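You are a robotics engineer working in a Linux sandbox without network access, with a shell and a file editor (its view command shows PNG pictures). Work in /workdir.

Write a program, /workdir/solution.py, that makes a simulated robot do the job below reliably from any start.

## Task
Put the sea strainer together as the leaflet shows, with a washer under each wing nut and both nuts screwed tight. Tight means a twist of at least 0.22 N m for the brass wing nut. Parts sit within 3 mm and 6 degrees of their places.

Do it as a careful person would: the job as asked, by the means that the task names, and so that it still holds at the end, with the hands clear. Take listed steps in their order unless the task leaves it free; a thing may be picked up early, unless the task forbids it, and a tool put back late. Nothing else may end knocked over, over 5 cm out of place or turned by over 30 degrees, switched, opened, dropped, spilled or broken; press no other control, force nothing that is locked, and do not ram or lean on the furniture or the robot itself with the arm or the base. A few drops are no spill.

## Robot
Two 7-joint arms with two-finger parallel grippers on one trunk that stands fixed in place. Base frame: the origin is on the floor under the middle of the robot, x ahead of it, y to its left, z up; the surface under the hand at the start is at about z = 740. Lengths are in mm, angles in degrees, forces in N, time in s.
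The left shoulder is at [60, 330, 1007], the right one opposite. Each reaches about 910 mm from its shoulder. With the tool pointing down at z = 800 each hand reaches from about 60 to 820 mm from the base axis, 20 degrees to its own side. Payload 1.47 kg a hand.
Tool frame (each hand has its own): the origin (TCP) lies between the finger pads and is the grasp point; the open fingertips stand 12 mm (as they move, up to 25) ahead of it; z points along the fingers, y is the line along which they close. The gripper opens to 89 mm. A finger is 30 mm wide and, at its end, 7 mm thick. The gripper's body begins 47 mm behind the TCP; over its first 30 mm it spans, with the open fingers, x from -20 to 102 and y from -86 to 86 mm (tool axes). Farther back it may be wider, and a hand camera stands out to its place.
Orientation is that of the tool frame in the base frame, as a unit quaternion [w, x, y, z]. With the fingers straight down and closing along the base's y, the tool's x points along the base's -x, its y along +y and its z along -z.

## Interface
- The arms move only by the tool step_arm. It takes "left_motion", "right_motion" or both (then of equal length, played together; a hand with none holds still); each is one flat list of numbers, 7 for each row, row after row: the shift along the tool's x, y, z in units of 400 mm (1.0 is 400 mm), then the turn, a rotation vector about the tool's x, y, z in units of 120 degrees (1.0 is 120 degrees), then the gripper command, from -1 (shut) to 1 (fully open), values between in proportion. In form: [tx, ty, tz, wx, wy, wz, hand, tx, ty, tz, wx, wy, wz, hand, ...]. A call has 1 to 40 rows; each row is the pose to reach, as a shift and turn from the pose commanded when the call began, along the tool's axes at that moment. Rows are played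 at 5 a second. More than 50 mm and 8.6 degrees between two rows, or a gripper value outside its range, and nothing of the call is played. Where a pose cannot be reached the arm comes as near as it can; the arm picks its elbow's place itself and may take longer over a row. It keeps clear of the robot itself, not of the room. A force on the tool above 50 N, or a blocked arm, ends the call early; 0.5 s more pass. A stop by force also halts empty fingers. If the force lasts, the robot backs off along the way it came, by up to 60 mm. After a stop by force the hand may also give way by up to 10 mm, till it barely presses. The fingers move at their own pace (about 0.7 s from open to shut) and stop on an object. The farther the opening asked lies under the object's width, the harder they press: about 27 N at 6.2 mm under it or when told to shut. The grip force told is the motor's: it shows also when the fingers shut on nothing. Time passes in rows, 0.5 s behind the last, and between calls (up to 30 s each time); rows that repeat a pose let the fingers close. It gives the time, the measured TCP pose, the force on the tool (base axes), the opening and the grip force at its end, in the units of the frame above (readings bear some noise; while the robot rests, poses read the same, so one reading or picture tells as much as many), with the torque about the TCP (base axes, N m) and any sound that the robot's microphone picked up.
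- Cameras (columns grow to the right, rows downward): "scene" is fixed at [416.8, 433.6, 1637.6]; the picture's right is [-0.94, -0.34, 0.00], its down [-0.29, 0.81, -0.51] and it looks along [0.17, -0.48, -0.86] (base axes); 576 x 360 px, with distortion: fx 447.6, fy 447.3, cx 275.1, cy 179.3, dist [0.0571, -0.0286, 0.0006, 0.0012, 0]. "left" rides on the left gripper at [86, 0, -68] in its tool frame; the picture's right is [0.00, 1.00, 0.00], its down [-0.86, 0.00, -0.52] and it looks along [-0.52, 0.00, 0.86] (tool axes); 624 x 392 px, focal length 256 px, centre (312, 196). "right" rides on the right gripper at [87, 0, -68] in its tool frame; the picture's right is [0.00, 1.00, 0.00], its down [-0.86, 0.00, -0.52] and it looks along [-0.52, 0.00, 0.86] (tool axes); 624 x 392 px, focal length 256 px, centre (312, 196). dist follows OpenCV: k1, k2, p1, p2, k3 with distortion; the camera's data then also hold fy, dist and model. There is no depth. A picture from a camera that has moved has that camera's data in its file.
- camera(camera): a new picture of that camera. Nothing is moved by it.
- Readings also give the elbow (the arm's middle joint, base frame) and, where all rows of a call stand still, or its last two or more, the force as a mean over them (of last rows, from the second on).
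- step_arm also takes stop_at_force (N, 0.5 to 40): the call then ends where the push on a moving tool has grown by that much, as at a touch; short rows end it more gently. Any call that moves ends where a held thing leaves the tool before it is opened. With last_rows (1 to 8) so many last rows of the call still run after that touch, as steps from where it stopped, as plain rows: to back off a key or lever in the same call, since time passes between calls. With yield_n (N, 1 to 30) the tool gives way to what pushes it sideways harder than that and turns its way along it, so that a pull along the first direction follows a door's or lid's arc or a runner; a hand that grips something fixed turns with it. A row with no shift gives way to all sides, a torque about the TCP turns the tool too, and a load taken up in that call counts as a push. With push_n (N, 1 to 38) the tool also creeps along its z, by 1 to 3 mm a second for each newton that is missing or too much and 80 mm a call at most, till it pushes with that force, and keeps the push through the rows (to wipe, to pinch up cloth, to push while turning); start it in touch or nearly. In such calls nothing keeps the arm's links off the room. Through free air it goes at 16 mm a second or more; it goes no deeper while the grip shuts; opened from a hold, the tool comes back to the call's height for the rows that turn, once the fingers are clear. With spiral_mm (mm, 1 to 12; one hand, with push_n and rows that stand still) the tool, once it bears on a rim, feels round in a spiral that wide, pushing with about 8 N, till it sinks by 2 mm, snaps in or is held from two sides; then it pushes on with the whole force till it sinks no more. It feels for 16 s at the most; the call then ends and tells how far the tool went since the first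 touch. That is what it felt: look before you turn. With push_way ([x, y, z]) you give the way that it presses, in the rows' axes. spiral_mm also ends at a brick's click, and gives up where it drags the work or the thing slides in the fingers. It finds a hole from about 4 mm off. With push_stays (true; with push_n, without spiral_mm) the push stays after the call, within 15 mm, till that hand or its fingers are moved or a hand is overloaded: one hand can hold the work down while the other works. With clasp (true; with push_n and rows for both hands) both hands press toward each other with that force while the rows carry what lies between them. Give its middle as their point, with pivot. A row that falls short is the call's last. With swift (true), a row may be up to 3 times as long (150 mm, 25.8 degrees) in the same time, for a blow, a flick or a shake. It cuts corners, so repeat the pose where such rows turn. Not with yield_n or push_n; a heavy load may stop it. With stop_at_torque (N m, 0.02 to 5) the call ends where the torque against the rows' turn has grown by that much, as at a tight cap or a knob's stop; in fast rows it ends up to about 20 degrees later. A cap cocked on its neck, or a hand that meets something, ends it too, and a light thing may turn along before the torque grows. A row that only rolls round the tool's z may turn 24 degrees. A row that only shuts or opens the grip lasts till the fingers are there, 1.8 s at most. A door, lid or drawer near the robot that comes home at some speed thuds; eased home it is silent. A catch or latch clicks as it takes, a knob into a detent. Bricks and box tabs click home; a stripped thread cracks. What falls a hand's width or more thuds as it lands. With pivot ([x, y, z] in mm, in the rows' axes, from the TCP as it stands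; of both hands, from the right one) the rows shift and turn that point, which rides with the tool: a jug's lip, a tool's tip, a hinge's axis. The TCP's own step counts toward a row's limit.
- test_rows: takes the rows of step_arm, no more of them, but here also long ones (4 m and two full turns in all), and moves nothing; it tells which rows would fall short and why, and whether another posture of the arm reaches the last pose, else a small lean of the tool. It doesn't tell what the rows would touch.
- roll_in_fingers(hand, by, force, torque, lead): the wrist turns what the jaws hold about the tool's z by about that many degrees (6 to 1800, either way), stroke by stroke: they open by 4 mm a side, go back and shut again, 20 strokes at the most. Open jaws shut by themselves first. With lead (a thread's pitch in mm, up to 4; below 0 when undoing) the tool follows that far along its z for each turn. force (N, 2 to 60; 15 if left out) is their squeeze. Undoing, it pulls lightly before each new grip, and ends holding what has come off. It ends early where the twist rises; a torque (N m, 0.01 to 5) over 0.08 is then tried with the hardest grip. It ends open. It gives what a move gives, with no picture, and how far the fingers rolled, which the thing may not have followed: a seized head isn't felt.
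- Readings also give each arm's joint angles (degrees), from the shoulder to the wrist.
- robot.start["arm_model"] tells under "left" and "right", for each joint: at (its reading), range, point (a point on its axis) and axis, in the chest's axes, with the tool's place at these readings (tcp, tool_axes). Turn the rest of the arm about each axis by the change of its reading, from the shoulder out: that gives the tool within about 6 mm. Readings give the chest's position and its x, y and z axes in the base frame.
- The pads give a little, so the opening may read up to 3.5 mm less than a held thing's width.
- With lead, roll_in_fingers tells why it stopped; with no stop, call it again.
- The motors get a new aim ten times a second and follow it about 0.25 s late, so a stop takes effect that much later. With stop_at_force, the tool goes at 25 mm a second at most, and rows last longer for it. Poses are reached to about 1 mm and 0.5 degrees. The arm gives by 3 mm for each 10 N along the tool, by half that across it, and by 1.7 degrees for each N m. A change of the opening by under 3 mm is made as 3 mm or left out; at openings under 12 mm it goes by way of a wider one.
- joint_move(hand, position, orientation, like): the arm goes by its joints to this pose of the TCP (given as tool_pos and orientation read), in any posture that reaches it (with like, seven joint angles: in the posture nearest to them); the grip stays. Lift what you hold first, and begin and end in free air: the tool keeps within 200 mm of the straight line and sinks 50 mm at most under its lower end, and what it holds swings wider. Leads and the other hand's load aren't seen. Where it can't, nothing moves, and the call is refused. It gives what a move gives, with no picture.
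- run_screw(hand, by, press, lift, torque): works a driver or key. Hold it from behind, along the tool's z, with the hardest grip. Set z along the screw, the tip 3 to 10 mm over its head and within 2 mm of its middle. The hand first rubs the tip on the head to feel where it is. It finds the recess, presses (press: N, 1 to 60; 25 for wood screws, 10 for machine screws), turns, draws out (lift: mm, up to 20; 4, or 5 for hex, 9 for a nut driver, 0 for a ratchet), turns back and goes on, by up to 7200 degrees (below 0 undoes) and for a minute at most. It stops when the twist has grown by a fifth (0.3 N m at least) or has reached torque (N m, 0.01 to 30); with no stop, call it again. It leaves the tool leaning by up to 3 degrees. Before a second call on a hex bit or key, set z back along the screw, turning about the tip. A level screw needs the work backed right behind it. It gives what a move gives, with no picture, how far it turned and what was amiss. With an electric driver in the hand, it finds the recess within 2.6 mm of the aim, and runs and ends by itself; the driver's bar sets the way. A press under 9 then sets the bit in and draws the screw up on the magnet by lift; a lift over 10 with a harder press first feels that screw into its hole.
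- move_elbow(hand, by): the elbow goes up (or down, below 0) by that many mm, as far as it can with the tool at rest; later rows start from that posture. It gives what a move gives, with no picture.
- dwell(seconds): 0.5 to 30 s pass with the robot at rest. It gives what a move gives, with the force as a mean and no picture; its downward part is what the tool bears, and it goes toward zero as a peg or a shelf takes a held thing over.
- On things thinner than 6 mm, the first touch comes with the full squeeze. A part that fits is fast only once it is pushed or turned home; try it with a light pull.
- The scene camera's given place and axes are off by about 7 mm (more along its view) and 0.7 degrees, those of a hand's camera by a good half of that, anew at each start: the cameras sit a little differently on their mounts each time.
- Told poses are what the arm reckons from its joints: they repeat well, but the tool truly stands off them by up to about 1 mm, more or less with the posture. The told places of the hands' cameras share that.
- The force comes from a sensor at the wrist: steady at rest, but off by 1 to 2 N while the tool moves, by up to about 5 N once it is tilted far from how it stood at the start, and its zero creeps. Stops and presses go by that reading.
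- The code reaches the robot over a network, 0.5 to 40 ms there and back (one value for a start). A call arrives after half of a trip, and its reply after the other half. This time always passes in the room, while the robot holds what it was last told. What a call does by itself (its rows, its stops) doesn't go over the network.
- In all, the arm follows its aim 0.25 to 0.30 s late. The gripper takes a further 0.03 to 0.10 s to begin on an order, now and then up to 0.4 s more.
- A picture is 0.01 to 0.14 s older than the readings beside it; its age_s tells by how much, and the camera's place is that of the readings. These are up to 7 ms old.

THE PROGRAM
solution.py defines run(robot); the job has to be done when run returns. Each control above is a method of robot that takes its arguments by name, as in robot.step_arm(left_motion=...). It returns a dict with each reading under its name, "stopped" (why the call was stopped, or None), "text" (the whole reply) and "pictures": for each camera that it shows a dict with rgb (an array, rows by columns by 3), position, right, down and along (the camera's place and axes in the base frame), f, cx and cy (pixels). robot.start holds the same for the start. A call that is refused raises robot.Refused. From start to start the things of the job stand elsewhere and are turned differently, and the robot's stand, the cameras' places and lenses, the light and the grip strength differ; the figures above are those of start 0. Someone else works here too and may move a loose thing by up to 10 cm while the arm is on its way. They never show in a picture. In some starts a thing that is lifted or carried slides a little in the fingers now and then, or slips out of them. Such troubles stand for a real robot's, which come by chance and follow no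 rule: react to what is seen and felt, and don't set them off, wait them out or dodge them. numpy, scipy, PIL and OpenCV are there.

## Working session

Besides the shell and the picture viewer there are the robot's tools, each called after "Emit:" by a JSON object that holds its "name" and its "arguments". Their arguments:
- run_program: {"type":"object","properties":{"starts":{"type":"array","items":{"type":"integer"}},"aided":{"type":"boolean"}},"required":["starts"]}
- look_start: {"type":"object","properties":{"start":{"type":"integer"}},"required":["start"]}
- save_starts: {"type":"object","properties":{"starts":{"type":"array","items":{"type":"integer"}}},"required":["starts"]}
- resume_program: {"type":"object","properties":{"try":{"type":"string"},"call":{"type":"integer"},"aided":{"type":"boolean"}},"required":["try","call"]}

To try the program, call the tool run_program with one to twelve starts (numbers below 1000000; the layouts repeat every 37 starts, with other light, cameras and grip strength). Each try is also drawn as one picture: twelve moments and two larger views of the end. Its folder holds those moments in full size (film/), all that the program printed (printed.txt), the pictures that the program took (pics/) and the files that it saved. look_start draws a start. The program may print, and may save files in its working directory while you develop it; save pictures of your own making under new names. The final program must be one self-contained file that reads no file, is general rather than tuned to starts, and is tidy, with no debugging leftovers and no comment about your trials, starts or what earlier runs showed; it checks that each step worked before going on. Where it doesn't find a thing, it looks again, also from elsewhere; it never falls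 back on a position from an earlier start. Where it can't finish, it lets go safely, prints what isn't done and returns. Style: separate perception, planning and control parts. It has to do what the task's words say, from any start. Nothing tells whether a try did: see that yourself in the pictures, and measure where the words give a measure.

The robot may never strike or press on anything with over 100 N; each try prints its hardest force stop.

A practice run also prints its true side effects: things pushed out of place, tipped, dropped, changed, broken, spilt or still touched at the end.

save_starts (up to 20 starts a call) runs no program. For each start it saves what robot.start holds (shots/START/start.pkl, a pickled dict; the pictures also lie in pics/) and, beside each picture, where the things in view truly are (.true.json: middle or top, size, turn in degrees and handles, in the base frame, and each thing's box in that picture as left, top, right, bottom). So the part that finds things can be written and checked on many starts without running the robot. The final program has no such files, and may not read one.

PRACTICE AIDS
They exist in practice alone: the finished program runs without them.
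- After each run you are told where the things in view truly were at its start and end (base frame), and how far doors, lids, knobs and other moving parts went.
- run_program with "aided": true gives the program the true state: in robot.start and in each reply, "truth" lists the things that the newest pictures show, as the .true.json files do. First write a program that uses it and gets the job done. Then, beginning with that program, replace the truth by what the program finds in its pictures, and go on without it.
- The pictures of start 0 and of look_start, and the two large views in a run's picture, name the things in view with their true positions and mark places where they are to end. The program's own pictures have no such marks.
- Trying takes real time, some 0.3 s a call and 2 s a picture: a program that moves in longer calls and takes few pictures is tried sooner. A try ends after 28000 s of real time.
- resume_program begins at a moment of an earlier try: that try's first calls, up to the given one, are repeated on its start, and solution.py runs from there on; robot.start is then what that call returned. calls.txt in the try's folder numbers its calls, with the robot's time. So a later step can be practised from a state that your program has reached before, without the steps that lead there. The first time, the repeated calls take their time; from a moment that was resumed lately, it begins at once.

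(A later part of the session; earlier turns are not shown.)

```bash
cd /workdir && cat src/p1_see.py
```

```text
# ======================================================================================
# Perception: pictures, and models fitted to them
# ======================================================================================

BENCH = ((210.0, 1050.0), (-650.0, 650.0))
HIDDEN = 255

Match = namedtuple("Match", "points pixels normals weights seen support fill ground")
Fit = namedtuple("Fit", "pose score seen ground foot", defaults=(0.0, 0.0, 0.0, 0.0))


def on_bench(points):
    (near, far), (right, left) = BENCH
    return (points[..., 0] > near) & (points[..., 0] < far) & (points[..., 1] > right) & (points[..., 1] < left)


def grow(mask, radius):
    disc = cv2.getStructuringElement(cv2.MORPH_ELLIPSE, (2 * radius + 1,) * 2)
    return cv2.dilate(mask.view(np.uint8) if mask.dtype == bool else mask, disc).astype(mask.dtype)


def sample(image, pixels):
    return cv2.remap(image, pixels.astype(np.float32), None, cv2.INTER_LINEAR, borderMode=cv2.BORDER_REPLICATE)


def look_up(image, pixels, outside):
    column, row = np.round(pixels[..., 0]).astype(int), np.round(pixels[..., 1]).astype(int)
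    inside = (column >= 0) & (column < image.shape[1]) & (row >= 0) & (row < image.shape[0])
    return np.where(inside, image[row * inside, column * inside], outside)


def fill_hull(image, pixels, value):
    corners = np.round(np.clip(pixels, -1e4, 1e4) * 16).astype(np.int32)
    cv2.fillConvexPoly(image, cv2.convexHull(corners), value, shift=4)


class Camera:
    """What is learnt about a hand's camera: how it truly sits, and how it sees the bench top."""

    def __init__(self):
        self.correction = np.eye(4)
        self.calibrated = False
        self.table_colour = None


class View:
    """One picture, with a map for each material of how much each pixel looks like it."""

    def __init__(self, picture, camera, tool, gap):
        self.camera, self.tool = camera, tool
        self.rgb = picture["rgb"].astype(np.float32)
        self.size = np.array(self.rgb.shape[1::-1])
        self.focal, self.centre = picture["f"], np.array([picture["cx"], picture["cy"]]) - 0.5
        axes = Rotation.from_matrix(np.array([picture["right"], picture["down"], picture["along"]]).T)
        self.told = pose(axes.as_matrix(), picture["position"])
        self.fingers = self._finger_mask(gap)
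        self._classify()

    @property
    def place(self):
        return self.told @ self.camera.correction

    def project(self, points, place=None):
        local = apply(inverse(self.place if place is None else place), points)
        return local[..., :2] / np.maximum(local[..., 2:], 5.0) * self.focal + self.centre

    def scale(self, point):
        """Pixels to a millimetre at a point."""
        return self.focal / max(apply(inverse(self.place), point)[2], 5.0)

    def meet_level(self, pixels, height):
        """Where the rays through pixels come down to a height."""
        place = self.place
        rays = (pixels - self.centre) / self.focal @ place[:3, :2].T + place[:3, 2]
        return place[:3, 3] + rays * ((height - place[2, 3]) / np.minimum(rays[..., 2], -1e-3))[..., None]

    def _finger_mask(self, gap):
        mask = np.zeros(self.rgb.shape[:2], np.uint8)
        for ranges in finger_boxes(gap) + PALM_BOXES[:1]:
            fill_hull(mask, self.project(apply(self.tool, list(itertools.product(*ranges)))), 1)
        return grow(mask > 0, 3 if self.camera.calibrated else 11)

    def _classify(self):
        red, green, blue = cv2.split(np.log(cv2.GaussianBlur(self.rgb, (0, 0), 0.8) + 8))
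        colour = cv2.merge([red - green, blue - green, green])
        colour -= self._table_colours(colour)
        warmth = 0.45 * colour[..., 0] - 0.89 * colour[..., 1]
        blueness = -colour[..., 0] - 0.45 * colour[..., 1]
        darkness = -colour[..., 2]
        warm = ramp(warmth, 0.06, 0.2)
        blue = ramp(blueness, 0.04, 0.14) * ramp(-warmth, 0.05, 0.15) * (1 - ramp(blueness, 0.5, 0.65))
        steel = ramp(-warmth, 0.025, 0.1) * (1 - ramp(blueness, 0.1, 0.2))
        brass = warm * ramp(blueness / np.maximum(warmth, 0.1), -0.19, -0.07)
        self.likeness = {BRONZE: warm, BRASS: brass, BLUE: blue, STEEL: steel,
                         BLACK: ramp(darkness, 0.3, 0.8) * (1 - warm),
                         MESH: np.maximum(ramp(darkness, 0.2, 0.45) * (1 - warm) * (1 - blue), steel)}
        self.table = (np.hypot(warmth, blueness) < 0.08) & (darkness < 0.8)
        self.pale = (warmth < -0.08) & (darkness < 0.9)

    def _table_colours(self, colour):
        """The colour that the bare bench top would have at each pixel."""
        coarse = colour[2::4, 2::4]
        pixels = np.dstack(np.meshgrid(np.arange(2, self.size[0], 4), np.arange(2, self.size[1], 4)))
        usable = on_bench(self.meet_level(pixels, TABLE_Z)) & ~self.fingers[2::4, 2::4] & (coarse[..., 2] > 3.8)
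        tint = self.camera.table_colour
        if tint is None:
            counts = np.histogram2d(*coarse[usable][:, :2].T, 50, [(-0.5, 0.5)] * 2)[0]
            counts = cv2.GaussianBlur(counts, (0, 0), 0.8)
            peaks = np.argwhere((counts == grow(counts, 2)) & (counts > 0.3 * counts.max())) * 0.02 - 0.49
            tint = max(peaks, key=lambda peak: peak[0] - 2 * peak[1])
        for radius in (0.1, 0.06, 0.05):
            near = usable & (norm(coarse[..., :2] - tint) < radius)
            if near.sum() > 300:
                tint = np.median(coarse[near][:, :2], axis=0)
        self.camera.table_colour = tint
        level = np.median(coarse[near][:, 2]) if near.any() else np.median(coarse[..., 2])
        weight = (near & (coarse[..., 2] > level - 0.35)).astype(np.float32)
        total = cv2.GaussianBlur(coarse * weight[..., None], (0, 0), 7) + 0.01 * np.float32([*tint, level])
        local = total / (cv2.GaussianBlur(weight, (0, 0), 7)[..., None] + 0.01)
        return cv2.resize(local, tuple(self.size), interpolation=cv2.INTER_LINEAR)


def paint(view, models, corner=(0, 0), size=None, zoom=1.0):
    """Draws (kind, pose) models as the view would see them: 8 * (index + 1) + material at each pixel."""
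    size = view.size if size is None else size
    solids = []
    for index, (kind, place) in enumerate(models):
        shape = SHAPES[kind]
        points = apply(place, shape.points)
        pixels = (view.project(points) - corner) * zoom
        shown = ((np.maximum.reduceat(pixels, shape.starts) > 0).all(1)
                 & (np.minimum.reduceat(pixels, shape.starts) < size).all(1))
        front = unit(view.place[:3, 3] - points.mean(0)) if kind == "basket" and tilt(place) > 45 else UP
        heights = points[:, 2].mean() + np.add.reduceat((points - points.mean(0)) @ front, shape.starts) / shape.counts
        solids += [(heights[i], 8 * (index + 1) + int(shape.materials[i]), pixels[start:start + shape.counts[i]])
                   for i, start in zip(np.flatnonzero(shown), shape.starts[shown])]
    image = np.zeros((size[1], size[0]), np.uint8)
    for _, label, pixels in sorted(solids, key=lambda solid: solid[0]):
        fill_hull(image, pixels, label)
    return image


def outline(view, kind, place):
    """Points round each solid's outline: in the model's frame, in the picture, their normals and materials."""
    shape = SHAPES[kind]
    pixels = view.project(apply(place, shape.points)).clip(-2000, 2000).astype(np.float32)
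    hulls = [start + cv2.convexHull(pixels[start:start + count], returnPoints=False)[:, 0]
             for start, count in zip(shape.starts, shape.counts)]
    first, second = np.concatenate(hulls), np.concatenate([np.roll(hull, -1) for hull in hulls])
    materials = np.repeat(shape.materials, [len(hull) for hull in hulls])
    lengths = norm(pixels[second] - pixels[first])
    ends = np.cumsum(lengths)
    marks = np.arange(0.5, ends[-1] - 0.1, np.clip(np.ptp(pixels, axis=0).max() / 50, 1.0, 3.0))
    side = np.searchsorted(ends, marks)
    share = ((ends[side] - marks) / lengths[side])[:, None]
    points = shape.points[first[side]] * share + shape.points[second[side]] * (1 - share)
    along = unit(pixels[second] - pixels[first])[side]
    return points, view.project(apply(place, points)), np.c_[along[:, 1], -along[:, 0]], materials[side]


def find_edges(view, pixels, normals, materials, reach):
    """For each outline point, the offset to the likeliest edge within reach, and that edge's strength."""
    offsets = np.arange(-reach - 2.5, reach + 2.6, 0.5)
    lines = pixels[:, None] + normals[:, None] * offsets[:, None]
    across = np.c_[-normals[:, 1], normals[:, 0]][:, None]
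    colours = sum(sample(view.rgb, lines + across * side) for side in (-0.8, 0, 0.8)) / 3
    step = colours[:, 6:-2] - colours[:, 2:-6]
    contrast = norm(step) + 2.5 * norm(step - step.mean(2, keepdims=True))
    contrast *= 100 / (colours[:, 4:-4].mean((1, 2))[:, None] + 25)
    likeness = np.zeros(lines.shape[:2], np.float32)
    for material in np.unique(materials):
        likeness[materials == material] = sample(view.likeness[material], lines[materials == material])
    strength = contrast * (0.15 + 0.85 * ramp(likeness[:, :-8] - likeness[:, 8:], -0.05, 0.35))
    offsets = offsets[4:-4]
    before, at, after = contrast[:, :-2], contrast[:, 1:-1], contrast[:, 2:]
    strength = strength[:, 1:-1] * (at >= before) * (at >= after)
    best = np.argmax(np.sqrt(strength) * np.exp(-0.5 * (offsets[1:-1] / reach) ** 2), axis=1)
    before, at, after, strength = (values[np.arange(len(best)), best] for values in (before, at, after, strength))
    return offsets[best + 1] + 0.25 * np.clip((before - after) / (before - 2 * at + after - 1e-6), -1, 1), strength


def match(view, kind, place, others, reach):
    """Pairs the visible outline of a model with edges in the picture; None where too little of it shows."""
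    if apply(inverse(view.place), place[:3, 3])[2] < 30 or norm(view.project(place[:3, 3]) - view.centre) > 900:
        return None
    points, pixels, normals, materials = outline(view, kind, place)
    corner, far = np.maximum(pixels.min(0) - 5, 0), np.minimum(pixels.max(0) + 5, view.size - 1)
    if (far - corner < 8).any():
        return None
    zoom = np.clip(330 / (far - corner).max(), 1.5, 4.0)
    size = np.ceil((far - corner) * zoom).astype(int)
    labels = paint(view, [(kind, place)] + others, corner, size, zoom)
    to_view = np.array([[1 / zoom, 0, corner[0]], [0, 1 / zoom, corner[1]]])

    def window(image):
        return cv2.warpAffine(image, to_view, tuple(size), flags=cv2.WARP_INVERSE_MAP | cv2.INTER_LINEAR)

    labels[window(view.fingers.view(np.uint8)) > 0] = HIDDEN
    inner, outer, beyond = (look_up(labels, (pixels + normals * offset - corner) * zoom, HIDDEN)
                            for offset in (-0.7, 1.0, 2.0))
    clear = (inner == 8 + materials) & (pixels > 3).all(1) & (pixels < view.size - 4).all(1)
    for label in (outer, beyond):
        clear &= (label != HIDDEN) & (label % 8 != materials)
    if clear.sum() < 12:
        return None
    areas = {material: labels == 8 + material for material in np.unique(materials)}
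    area = sum(mask.sum() for mask in areas.values())
    fill = sum(window(view.likeness[material])[mask].sum() for material, mask in areas.items()) / area
    low = pixels.min(0)
    whole = paint(view, [(kind, place)], low, np.full(2, 100), 98 / np.ptp(pixels, axis=0).max())
    seen = area / zoom ** 2 / (np.count_nonzero(whole) * (np.ptp(pixels, axis=0).max() / 98) ** 2)
    around = look_up(view.table, (pixels + 4 * normals)[clear & (beyond == 0)], False)
    points, pixels, normals = points[clear], pixels[clear], normals[clear]
    offsets, strength = find_edges(view, pixels, normals, materials[clear], reach)
    weights = ramp(strength, 4, 25)
    tolerance = 0.7 + 0.45 * view.scale(place[:3, 3])
    support = np.mean(ramp(strength, 4, 12) * np.exp(-0.5 * (offsets / tolerance) ** 2))
    return Match(points, pixels + normals * offsets[:, None], normals, weights, min(seen, 1.0), support, fill,
                 around.mean() if len(around) else 1.0)


def misses(view, found, place, camera_place=None):
    return ((view.project(apply(place, found.points), camera_place) - found.pixels) * found.normals).sum(1)


def robust_step(residuals, values, spreads, weights, width):
    """One linearised step of a robust least-squares fit whose values are expected near zero."""
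    base = residuals(values)
    slopes = np.array([(residuals(values + 0.01 * axis) - base) / 0.01 for axis in np.eye(len(values))]).T
    prior, change = 2.0 / np.asarray(spreads, float) ** 2, np.zeros(len(values))
    for _ in range(5):
        left = base + slopes @ change
        trust = weights / (1 + (left / width) ** 2)
        change -= np.linalg.solve(slopes.T @ (slopes * trust[:, None]) + np.diag(prior),
                                  slopes.T @ (trust * left) + prior * (values + change))
    return values + change


def score_of(found):
    return found.support * ramp(found.fill, 0.15, 0.6)


def merit(found):
    """Ranks rival fits: the more of a model shows the better, and one that lies under the bench top is suspect."""
    return found.score * found.seen ** 0.25 - 0.3 * ramp(-found.foot, 3, 9)


def fit(views, kind, guess, spreads, others, reach=5.0, axes=np.eye(4)):
    """Fits a model's pose to views; spreads tell how far it may shift and turn along the given axes."""
    frame = pose(axes[:3, :3], apply(guess, SHAPES[kind].middle))
    local = inverse(frame) @ guess

    def placed(values):
        return frame @ shift(*values[:3]) @ turn(*values[3:]) @ local

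    def residuals(trial):
        return np.concatenate([misses(view, found, placed(trial)) for view, found in pairs])

    values = np.zeros(6)
    for width in np.geomspace(max(reach, 2.0), 2.0, 2 + int(np.sqrt(3 * reach))):
        pairs = [(view, match(view, kind, placed(values), others, width)) for view in views]
        pairs = [(view, found) for view, found in pairs if found]
        if not pairs:
            return Fit(guess)
        weights = np.concatenate([found.weights for _, found in pairs])
        values = robust_step(residuals, values, spreads, weights, width / 2.5)
    finals = [found for found in (match(view, kind, placed(values), others, 2.5) for view in views) if found]
    if not finals:
        return Fit(guess)
    seen = [found.seen for found in finals]
    score = np.average([score_of(found) for found in finals], weights=seen)
    foot = apply(placed(values), SHAPES[kind].points)[:, 2].min() - TABLE_Z
    return Fit(placed(values), score, max(seen), max(found.ground for found in finals), foot)


def calibrate(views, body, others):
    """Finds how a camera truly sits on its hand, from views of the body; returns the body's pose."""
    camera = views[0].camera
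    body = pose(body[:3, :3], (*body[:2, 3], TABLE_Z))

    def placed(values):
        return shift(*values[6:9]) @ body @ turn(z=values[9]), shift(*values[:3]) @ turn(*values[3:6])

    starts = [fit([view], "body", body, (8, 8, 4, 1, 1, 3), others, 12.0) for view in views]
    pairs = [(view, match(view, "body", start.pose, others, 2.0)) for view, start in zip(views, starts)]
    values = np.zeros(10)
    for width in (6.0, 3.0, 2.0, 2.0):
        pairs = [(view, found) for view, found in pairs if found and found.support > 0.3]
        if len(pairs) < 2:
            return None

        def residuals(trial):
            place, correction = placed(trial)
            return np.concatenate([misses(view, found, place, view.told @ correction) for view, found in pairs])

        values = robust_step(residuals, values, (1.5, 1.5, 1.5, 0.2, 0.2, 0.2, 10, 10, 0.15, 5),
                             np.concatenate([found.weights for _, found in pairs]), width / 2.5)
        place, camera.correction = placed(values)
        pairs = [(view, match(view, "body", place, others, 3.0)) for view, _ in pairs]
    camera.calibrated = True
    return place


def leaflet_rim(inset):
    """Points that far inside the leaflet's foot and sides, in the frame of its foot's middle."""
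    half = LEAFLET_WIDTH / 2 - inset
    foot = [(inset, y, 0) for y in np.linspace(-185, 185, 8)]
    return apply(LEAFLET_FACE, foot + [(x, y, 0) for x in (40, 90, 140) for y in (half, -half)])


def find_leaflet(views):
    """The pose of the leaflet's foot, x pointing behind it; None if the views do not show it well."""
    votes = [np.where(view.fingers, 0, view.pale.astype(int) - view.table) for view in views]

    def agreement(spots, yaw, inset):
        inside, outside = (spots[:, None] + apply(turn(z=yaw), leaflet_rim(side * inset)) for side in (1, -1))
        return np.array([look_up(vote, view.project(inside), 0) - look_up(vote, view.project(outside), 0)
                         for view, vote in zip(views, votes)])

    spot, yaw = np.array([600.0, 0.0, TABLE_Z]), 0.0
    for step, count, swivel in ((24.0, 17, 10.5), (10.0, 4, 3.0), (4.0, 4, 1.0)):
        offsets = np.arange(-count, count + 1)
        spots = spot + step * np.array(list(itertools.product(offsets, offsets, [0])))
        yaws = yaw + swivel * offsets
        totals = np.array([agreement(spots, turned, step).sum((0, 2)) for turned in yaws])
        best = np.unravel_index(totals.argmax(), totals.shape)
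        yaw, spot = yaws[best[0]], spots[best[1]]
    pairs = agreement(spot[None], yaw, 8.0)
    return shift(*spot) @ turn(z=yaw) if (pairs == 2).sum() > 28 + 3 * (pairs < 0).sum() else None


def lying(kind, attitude):
    """The pose of a part at rest on the level z = 0 in an attitude, with its middle over the origin."""
    points = apply(attitude, SHAPES[kind].points)
    return shift(*-apply(attitude, SHAPES[kind].middle)[:2], -points[:, 2].min()) @ attitude


def resting_poses(kind, attitudes, period):
    return [turn(z=yaw) @ lying(kind, attitude) for attitude in attitudes for yaw in np.arange(0, period, 12.0)]


RESTING = {
    "body": resting_poses("body", [turn()], 360),
    "yoke": resting_poses("yoke", [turn()], 180),
    "lid": resting_poses("lid", [turn(), turn(x=180)], 1) + resting_poses("lid", [turn(x=132)], 360),
    "basket": resting_poses("basket", [turn()], 180)
    + resting_poses("basket", [turn(x=87), turn(x=87) @ turn(z=90)], 360),
    "seal": resting_poses("seal", [turn()], 1),
    "nut": resting_poses("nut", [turn(x=tip) @ turn(z=roll) for tip, roll in
                                 ((90, 0), (90, 21), (90, -21), (121, 0))], 360)
    + resting_poses("nut", [turn()], 180),
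    "washer": resting_poses("washer", [turn()], 1) + resting_poses("washer", [turn(y=90)], 180),
}
MAIN_MATERIAL = {"body": BRONZE, "yoke": BRONZE, "lid": BLUE, "basket": MESH, "seal": BLACK, "nut": BRASS,
                 "washer": STEEL}
LOOKALIKES = {BRONZE: (BRONZE, BRASS), STEEL: (STEEL, MESH), MESH: (MESH, STEEL, BLACK), BLACK: (BLACK, MESH)}
LOOSE_SPREADS = {"body": (10, 10, 2, 0.3, 0.3, 10), "yoke": (10, 10, 4, 4, 4, 10), "lid": (10, 10, 2, 2, 2, 0.01),
                 "basket": (10, 10, 1, 1, 1, 25), "seal": (10, 10, 4, 4, 4, 0.01), "nut": (6, 6, 1, 5, 5, 10),
                 "washer": (6, 6, 2, 1.5, 1.5, 10)}


def patches(view, kind, covered, height):
    """The places of patches of a part's colour and about its size that no known thing accounts for."""
    radius = SHAPES[kind].radius
    mask = (view.likeness[MAIN_MATERIAL[kind]] > 0.5) & ~covered
    if kind == "basket":
        mask = (view.likeness[STEEL] > 0.8) & ~covered
    _, _, stats, _ = cv2.connectedComponentsWithStats(grow(mask, 1).view(np.uint8))
    for left, top, width, depth, area in stats[1:]:
        point = view.meet_level(np.array([left + width / 2, top + depth / 2]), height)
        span = 2 * radius * view.scale(point)
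        if on_bench(point) and span > 11 and 0.35 * span < max(width, depth) < 2.2 * span and area > 0.05 * span ** 2:
            yield point


def accounted_for(view, models, leaflet=None):
    """Where a view shows the fingers, a known part or the leaflet."""
    painted = paint(view, models)
    if leaflet is not None:
        corners = [(x, y * LEAFLET_WIDTH / 2, 0) for x in (0, LEAFLET_LENGTH) for y in (1, -1)]
        fill_hull(painted, view.project(apply(leaflet @ LEAFLET_FACE, corners)), 1)
    return view.fingers | grow(painted > 0, 2 if view.camera.calibrated else 5)


def best_resting_poses(view, kind, covered, point, level):
    """The resting poses near a point whose silhouettes cover the most of the part's colour."""
    shape = SHAPES[kind]
    zoom = 20 / (shape.radius * view.scale(point))
    corner = view.project(point) - 48 / zoom
    evidence = np.where(covered, 0, 2 * view.likeness[MAIN_MATERIAL[kind]] - 1).astype(np.float32)
    evidence = cv2.warpAffine(evidence, zoom * np.array([[1, 0, -corner[0]], [0, 1, -corner[1]]]), (97, 97))
    ranked = []
    for resting in RESTING[kind]:
        place = shift(*point[:2], level) @ resting
        stencil = paint(view, [(kind, place)], corner + 16 / zoom, (65, 65), zoom) > 0
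        _, cover, _, at = cv2.minMaxLoc(cv2.matchTemplate(evidence, stencil.astype(np.float32), cv2.TM_CCORR))
        moved = view.meet_level(view.project(point) + (np.array(at) - 16) / zoom, point[2]) - point
        if cover > 0.1 * stencil.sum():
            ranked.append((cover, shift(*moved) @ place))
    ranked.sort(key=lambda entry: -entry[0])
    chosen = []
    for _, place in ranked:
        if all(norm(rotation_vector(inverse(place) @ other)) > 19 for other in chosen):
            chosen.append(place)
        if len(chosen) == {"nut": 5, "basket": 4}.get(kind, 2):
            break
    return chosen


def search(view, kind, others, leaflet=None, wanted=lambda point: True):
    """All fits of a part that may be resting on the bench in this view, the best first."""
    covered = accounted_for(view, others, leaflet)
    height = TABLE_Z + (55.0 if kind == "basket" else apply(RESTING[kind][0], SHAPES[kind].middle)[2])
    fits = []
    for point in filter(wanted, patches(view, kind, covered, height)):
        reach = np.clip(0.12 * SHAPES[kind].radius * view.scale(point), 3, 8)
        tries = [fit([view], kind, guess, LOOSE_SPREADS[kind], others, reach)
                 for guess in best_resting_poses(view, kind, covered, point, TABLE_Z)]
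        fits += sorted(tries, key=merit)[-1:]
    return sorted(fits, key=lambda found: -found.score)


def colour_votes(view, kind, others):
    """Above 0 where a pixel has a part's colour that no known thing accounts for, below 0 where it has another."""
    material, painted = MAIN_MATERIAL[kind], paint(view, others) % 8
    doubt = np.where(painted > 0, 0.3, 1.0)
    explained = grow(np.isin(painted, LOOKALIKES.get(material, material)), 2)
    return np.where(view.fingers | explained, 0, (1 + doubt) * view.likeness[material] - doubt)


def likely_poses(views, kind, others, near):
    """Poses of any attitude near a point that put a part where the views show its colour, the best first."""
    maps = [colour_votes(view, kind, others) for view in views]
    shape, chance = SHAPES[kind], np.random.default_rng(len(views))
    cloud = shape.cloud[:48] - shape.middle

    def votes(points):
        seen = sum(look_up(image, view.project(points), 0) for view, image in zip(views, maps))
        return np.where(points[..., 2] > TABLE_Z - 1, seen, -len(views))

    def rating(attitudes, middles):
        return votes(cloud @ np.swapaxes(attitudes, -1, -2) + middles[..., None, :]).mean(-1)

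    spots = (*near[:2], TABLE_Z) + chance.uniform((-130, -130, 0), (130, 130, 150), (300000, 3))
    spots = spots[np.argsort(-votes(spots))[(600 * chance.random(12000) ** 2).astype(int)]]
    attitudes = Rotation.from_quat(chance.normal(size=(len(spots), 4))).as_matrix()
    middles = spots - (attitudes @ chance.choice(cloud, len(spots))[..., None])[..., 0]
    for count, spread in zip((150, 80, 50, 30, 20, 12, 12, 12), np.geomspace(0.25, 0.03, 8)):
        best = np.argsort(-rating(attitudes, middles))[:count]
        steps = spread * chance.normal(size=(2, 50, count, 3)) * np.linspace(0, 1.3, 50)[:, None, None]
        attitudes = Rotation.from_rotvec(steps[0].reshape(-1, 3)).as_matrix().reshape(50, count, 3, 3) @ attitudes[best]
        middles = middles[best] + 0.5 * shape.radius * steps[1]
        climbed = rating(attitudes, middles).argmax(0), np.arange(count)
        attitudes, middles = attitudes[climbed], middles[climbed]
    ratings = rating(attitudes, middles)
    return [pose(attitudes[i], middles[i]) @ shift(*-shape.middle) for i in np.argsort(-ratings) if ratings[i] > 0.3]


def look_alikes(kind, place):
    """The poses that a part's colour alone does not tell apart; one that is the same on both faces is taken face up."""
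    if kind == "basket":
        return [place @ turn(z=spin) for spin in range(0, 180, 30)]
    flipped = place @ turn_about((0, 0, 10) if kind == "lid" else SHAPES[kind].middle, (0, 180, 0))
    if kind == "lid" and place[2, 3] < TABLE_Z + 70:
        return [place, flipped]
    return [flipped if kind != "nut" and tilt(place) > 90 else place]


def locate(views, kind, others, near, hunch):
    """The best fit to views from several sides of a part that may lean or hang in any way near a point."""
    def best_of(guesses):
        reach = 10.0 if kind in ("lid", "basket") else 5.0
        return max((fit(views, kind, guess, (4, 4, 4, 8, 8, 8), others, reach) for guess in guesses),
                   key=lambda found: merit(found) - 0.06 * ramp(found.foot, 3, 15))

    likely = likely_poses(views, kind, others, near)[:8]
    rough = best_of([hunch] + [look_alikes(kind, guess)[0] for guess in likely]).pose
    middle = apply(rough, SHAPES[kind].middle)
    resting = [guess for view in views[-4:] if view.scale(middle) < 5
               for guess in best_resting_poses(view, kind, accounted_for(view, others), middle, TABLE_Z)]
    return best_of(look_alikes(kind, rough) + resting)
```

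```bash
cd /workdir && cat dev/ends.py dev/inside.py dev/hook.py; cat dev/t20.py; cat dev/t21.py
```

```text
import sys,glob,cv2,numpy as np
rows=[]
for run in sys.argv[1:]:
    ps=sorted(p for p in glob.glob(f'/workdir/runs/{run}/pics/*.png') if 'scene' not in p)
    tiles=[]
    for p in (ps[-6],ps[-3]):
        im=cv2.imread(p)[110:330,170:450]
        im=cv2.resize(im,None,fx=1.4,fy=1.4,interpolation=cv2.INTER_CUBIC)
        cv2.putText(im,run[-8:]+' '+p.split('/')[-1],(4,16),0,0.5,(0,255,255),1)
        tiles.append(im)
    rows.append(np.hstack(tiles))
while len(rows)%2: rows.append(rows[0]*0)
cv2.imwrite('/workdir/v/ends.png',np.vstack([np.hstack(rows[i:i+2]) for i in range(0,len(rows),2)]))
import sys,glob,cv2,json,numpy as np
tiles=[]
for arg in sys.argv[1:]:
    run,x,y=arg.split(':'); c=np.array([float(x),float(y),822.])
    best=None
    for p in sorted(p for p in glob.glob(f'/workdir/runs/{run}/pics/*.png') if 'scene' not in p):
        j=json.load(open(p[:-3]+'json'))
        R=np.array([j['right'],j['down'],j['along']]); o=np.array(j['position'])
        def pr(q):
            l=(np.atleast_2d(q)-o)@R.T
            return l[:,:2]/l[:,2:]*j['f']+(j['cx'],j['cy']),l[:,2]
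        (px,),(d,)=pr(c)
        if not(60<d<260 and 60<px[0]<560 and 40<px[1]<330): continue
        im=cv2.imread(p); r=int(50*j['f']/d)
        w=im[max(int(px[1])-r,0):int(px[1])+r,max(int(px[0])-r,0):int(px[0])+r].astype(float)
        blue=((w[...,0]>1.5*w[...,2])&(w[...,0]>80)).mean()
        if blue>0.15: break
        best=(p,im,px,d,j,pr(c+[[0,-90,8],[0,90,8]])[0])
    p,im,px,d,j,line=best
    cv2.line(im,*[tuple(int(v) for v in q) for q in line],(0,255,0),1,cv2.LINE_AA)
    s=150/(85*j['f']/d)
    t=cv2.warpAffine(im,np.array([[s,0,150-s*px[0]],[0,s,150-s*px[1]]]),(300,300),flags=cv2.INTER_CUBIC)
    t=np.clip(255*(t/255.)**0.7,0,255).astype(np.uint8)
    cv2.putText(t,run[-8:]+' '+p.split('/')[-1],(4,16),0,0.5,(0,255,255),1)
    tiles.append(t)
while len(tiles)%5: tiles.append(tiles[0]*0)
cv2.imwrite('/workdir/v/inside.png',np.vstack([np.hstack(tiles[i:i+5]) for i in range(0,len(tiles),5)]))
# ---- development hook (not part of the final program) ----
import pickle as _pk, time as _time, traceback as _tb, os as _os, copy as _copy
np.set_printoptions(precision=1, suppress=True, linewidth=200)
_KIND={'strainer basket':'basket','lid seal':'seal','clear lid':'lid','lid yoke':'yoke','steel washer':'washer','brass wing nut':'nut'}
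class _S: limit=1000; n=0; calls=0; truth=[]; job=None; t0=_time.time(); views=[]
_J=open('joints.txt','w')
_L=open('log.txt','w')
_print=print
def print(*a): _print(*a,file=_L,flush=True)
def _p(*a): print(f'[{_S.calls}]',*a)
def _f(T): return f"{T[:3,3]} hd{float(heading_of(T)):.0f} ln{float(lean_of(T)):.0f}"
def _terr(kind,P):
    T=[t for t in _S.truth if _KIND.get(t['name'])==kind]
    m=apply(P,SHAPES[kind].middle);s=f'{m} tl{tilt(P):.0f}'
    if not T: return s
    t=min(T,key=lambda t:norm(m-t['centre']))
    yaw=bearing(P[:3,0])+(90 if kind in('yoke','basket') else 0)
    return s+f" | err{m-t['centre']} tl{t['tilt']}"+(f" dyaw{wrap(yaw-t['yaw'],180):.1f}" if kind in('yoke','basket','nut') else '')
class _Robot:
    def __init__(s,r): s._r=r; s.start=r.start; s.Refused=r.Refused
    def __getattr__(s,name):
        f=getattr(s._r,name)
        def g(**k):
            if _S.calls>_S.limit: raise RuntimeError('dev limit')
            r=f(**k);_S.calls+=1
            if name=='camera': _S.truth=r.get('truth') or []
            else:
                x=[l for l in r['text'].split('\n') if l.startswith(('heard','the right tool went','the left tool went')) or 'fall short' in l]
                if r.get('stopped') and 'asked' not in r['stopped']: x.append('STOP '+r['stopped'])
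                for h in HANDS:
                    if h+'_motion' in k and name=='step_arm': _J.write(repr((_S.calls,h,r[h+'_tool_pos'],r[h+'_orientation'],r[h+'_joint angles'],r[h+'_elbow']))+'\n');_J.flush()
                if x: _p('   ',' / '.join(x)[:260])
            return r
        return g
def _wrap(cls,name,after=None,before=None):
    f=getattr(cls,name)
    def g(s,*a,**k):
        if before: before(s,*a,**k)
        r=f(s,*a,**k)
        if after: after(r,s,*a,**k)
        return r
    setattr(cls,name,g)
def _flush():
    for v,d in _S.views:
        d['models']=_S.job.world.models() if _S.job else []; d['corr']=v.camera.correction; d['cal']=v.camera.calibrated; d['tint']=v.camera.table_colour
        _pk.dump(d,open(f"w{v.n:03d}.pkl",'wb'))
    _S.views=[]
_view=Arm.view
def _v(s,picture=None):
    _flush()
    pic=picture or s.robot.camera(camera=s.hand)['pictures'][s.hand]
    v=_view(s,pic);v.n=_S.n;_S.n+=1
    _S.views.append((v,dict(pic=pic,hand=s.hand,tool=s.tool,gap=s.gap,truth=_S.truth,before=_S.job.world.models() if _S.job else [],load=s.load and (s.load.part.kind,s.load.grip),call=_S.calls)));return v
Arm.view=_v
def _snap(job,tag):
    _flush();_p('==',tag,'clock',max(a.readings['clock'] for a in job.arms.values()),'real %.0f'%(_time.time()-_S.t0),'cpu %.0f'%_time.process_time())
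def _surv(r,s):
    w=s.world;_p('body',w.body[:3,3],'%.2f'%bearing(w.body[:3,0]),[(c.correction[:3,3],rotation_vector(c.correction).round(2).tolist()) for c in w.cameras.values()])
    _S.truth=list({(t['name'],tuple(t.get('centre',[0]))):t for t in s.arms['left'].robot.start.get('truth',[])}.values())
    for p in w.parts: _p('  ',p.kind,'MISSING' if p.pose is None else '%.2f '%p.score+_terr(p.kind,p.pose))
    np.savez_compressed('ground.npz',h=w.ground.height,s=w.ground.smooth,v=w.ground.viewed)
_wrap(Job,'survey',_surv)
_wrap(Ground,'add_leaflet',lambda r,s,f:_p('leaflet',f[:2,3],'%.1f'%bearing(f[:3,0])))
_wrap(Job,'install',before=lambda s,*a:_snap(s,f'install {a}'))
_wrap(Job,'screw',before=lambda s,*a:_snap(s,f'screw {a}'))
_wrap(Job,'take',before=lambda s,p:_p('take',f'v{_S.n-1}',p.hand,_f(p.tool),'seats' if p.seats else 'DETOUR','w%.0f e%.0f'%(p.pinch.width,norm(p.entry[:3,3]-p.tool[:3,3])),'c%.0f'%p.cost,'sc%.2f'%p.part.score,_terr(p.part.kind,p.part.pose)))
_wrap(World,'in_hand',lambda r,s,part,v,grip:_p('  held',f'v{v.n}','%.2f/%.1f'%(r.score,r.seen),'slid',(inverse(v.tool)@r.pose)[:3,3]-grip[:3,3],rotation_vector(inverse(v.tool)@r.pose@inverse(grip)),_terr(part.kind,r.pose)))
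_wrap(World,'on_seat',lambda r,s,part,v,g:_p('  on_seat',f'v{v.n}','%.2f/%.1f'%(r[0].score,r[0].seen),r[1][:3,3],_terr(part.kind,r[0].pose)))
_wrap(Job,'insert',lambda r,s,arm,tool:_p('  insert',r,_f(tool),'off',arm.tool[:3,3]-tool[:3,3],'F',arm.force,'gap',arm.gap))
_wrap(Job,'let_go',before=lambda s,arm,*a:_p('  let_go',_f(arm.tool),'gap',arm.gap,'F',arm.force))
_wrap(Job,'stroke',lambda r,s,arm,nut,t:r and _p('  stroke stop','roll %.0f'%arm.roll))
_wrap(Arm,'wind_up',lambda r,s,a:r or _p('  wind_up FAILED'),lambda s,a:setattr(_S,'r0',s.roll))
_wrap(Arm,'untwist',lambda r,s,t:_p('  untwist',s.hand,_S.j,'->',s.joints),lambda s,t:setattr(_S,'j',s.joints))
_wrap(Job,'tighten',before=lambda s,*a:_snap(s,f'tighten {a}'))
_co=Job.close_on
def _close(s,p): _co(s,p);_p('  closed',s.gap,s.squeeze,'z',s.tool[2,3],'F',s.force)
Job.close_on=staticmethod(_close)
_wrap(Job,'nudge_seal',before=lambda s,a,o:_p('  nudge',o[:3,3]))
_wrap(Arm,'press',lambda r,s,*a,**k:_p('  pressed',s.tool[:3,3],s.force))
_wu=Arm.wind_up
def _wind(s,*a):
    _S.wl=[]
    try: return _wu(s,*a)
    finally: _p('   wind from %.0f'%_S.r0,' '.join(_S.wl[-8:]));_S.wl=None
Arm.wind_up=_wind;_S.wl=None
_wrap(Arm,'play',lambda r,s,*a,**k:_S.wl is not None and _S.wl.append('%.0f:%.2f/%.1f/%.0f/F%.0f'%(s.roll,s.twist,s.gap,s.squeeze,norm(s.force))))
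_wrap(Job,'study',before=lambda s,p:_p('  study',p.kind))
_wrap(Part,'forget',before=lambda s:_p('  lost',s.kind,f'v{_S.n-1}',s.last_place))
_run=run
def run(robot):
    init=Job.__init__
    def i2(s,r): init(s,r);_S.job=s
    Job.__init__=i2
    try: _run(_Robot(robot))
    except Exception: print(_tb.format_exc())
    _snap(_S.job,'end')
_wrap(Job,'hover',lambda r,s,p,h:_S.verbose and _p('  hover',r,h,p.hand,_f(p.tool),'w%.0f c%.0f'%(p.pinch.width,p.cost)));_S.verbose=True
def _ff(r,s,part,views,near):
    _p('  fallen',part.kind,[v.n for v in views],'NONE' if part.pose is None else '%.2f '%part.score+_terr(part.kind,part.pose))
_wrap(World,'find_askew',_ff)
def _tr(f):
    def g(s):
        try: return f(s)
        except (Unfinished,Setback): raise
        except Exception: print(_tb.format_exc());raise
    return g
_r1=run
def run(robot):
    Job.assemble=_tr(Job.assemble);Job.withdraw=_tr(Job.withdraw);_r1(robot)
    import resource;_p('== end rss',resource.getrusage(0).ru_maxrss//1024)
_wrap(Job,'wipe',lambda r,s,arm,tool,way,*a:_p('  wipe',r,arm.hand,_f(tool),way))
from t16 import *
w,part,v0,v,g0=setup('047_start326',[33,34])
ws=[p for p in w.parts if p.kind=='washer']
ws[0].put(w.seat('washer',1) if w.seat('washer',1)[1,3]>150 else w.seat('washer',-1));ws[1].forget()
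vs={n:rawview('046_start326',n,'047_start326') for n in (204,208,212,215,218,221,226,229)}
truth=shift(552,231,752)@turn(z=60)@turn(x=90)
for n,vv in vs.items():
    f=fit([vv],'washer',truth,(3,3,1,3,3,10),w.models(),4.);print(n,'%.2f %.2f sc%.2f'%(f.score,f.seen,vv.scale(truth[:3,3])),mid('washer',f.pose),[('%.2f'%g.score,mid('washer',g.pose)) for g in search(vv,'washer',w.models())])
for sel in ((204,208,212,215),list(vs)):
    V=[vs[n] for n in sel]
    f=fit(V,'washer',truth,(4,4,4,8,8,8),w.models(),5.);print('true fit',f.score,f.seen,mid('washer',f.pose),tilt(f.pose))
    L=likely_poses(V,'washer',w.models(),np.array([570,175,790.]));print([(mid('washer',p),round(tilt(p))) for p in L[:8]])
    f=locate(V,'washer',w.models(),np.array([570,175,790.]),w.seat('washer'));print('locate',f.score,f.seen,mid('washer',f.pose),tilt(f.pose))
from ut import *
import sol
n=0;t0=time.time();edge=0;flat=0;miss=0
for run in sys.argv[1:]:
    vs=[loadview(run,i) for i in range(10)];L=find_leaflet(vs)
    N=len(glob.glob(rundir(run)+'/w*.pkl'))
    for i in list(range(0,min(N,60))):
        v=loadview(run,i)
        if v.d['load']: continue
        M=(loadview(run,10).d['before'] if i<10 else v.d['before'])
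        M=[(k,P) for k,P in M if k!='washer' or P[2,3]>800];n+=1
        T=[t for t in v.d['truth'] if 'washer' in t['name']]
        for f in search(v,'washer',M,L):
            if f.score>FOUND_SCORE and f.seen>.55 and f.ground>.5:
                d=min([norm(mid('washer',f.pose)-t['centre']) for t in T],default=-1)
                if tilt(f.pose)>45: edge+=1;print(run,i,'EDGE %.2f'%f.score,mid('washer',f.pose),'d%.0f'%d,'sc%.2f'%v.scale(f.pose[:3,3]))
                else: flat+=1
print(n,'views',flat,'flat',edge,'edge',time.time()-t0)
```

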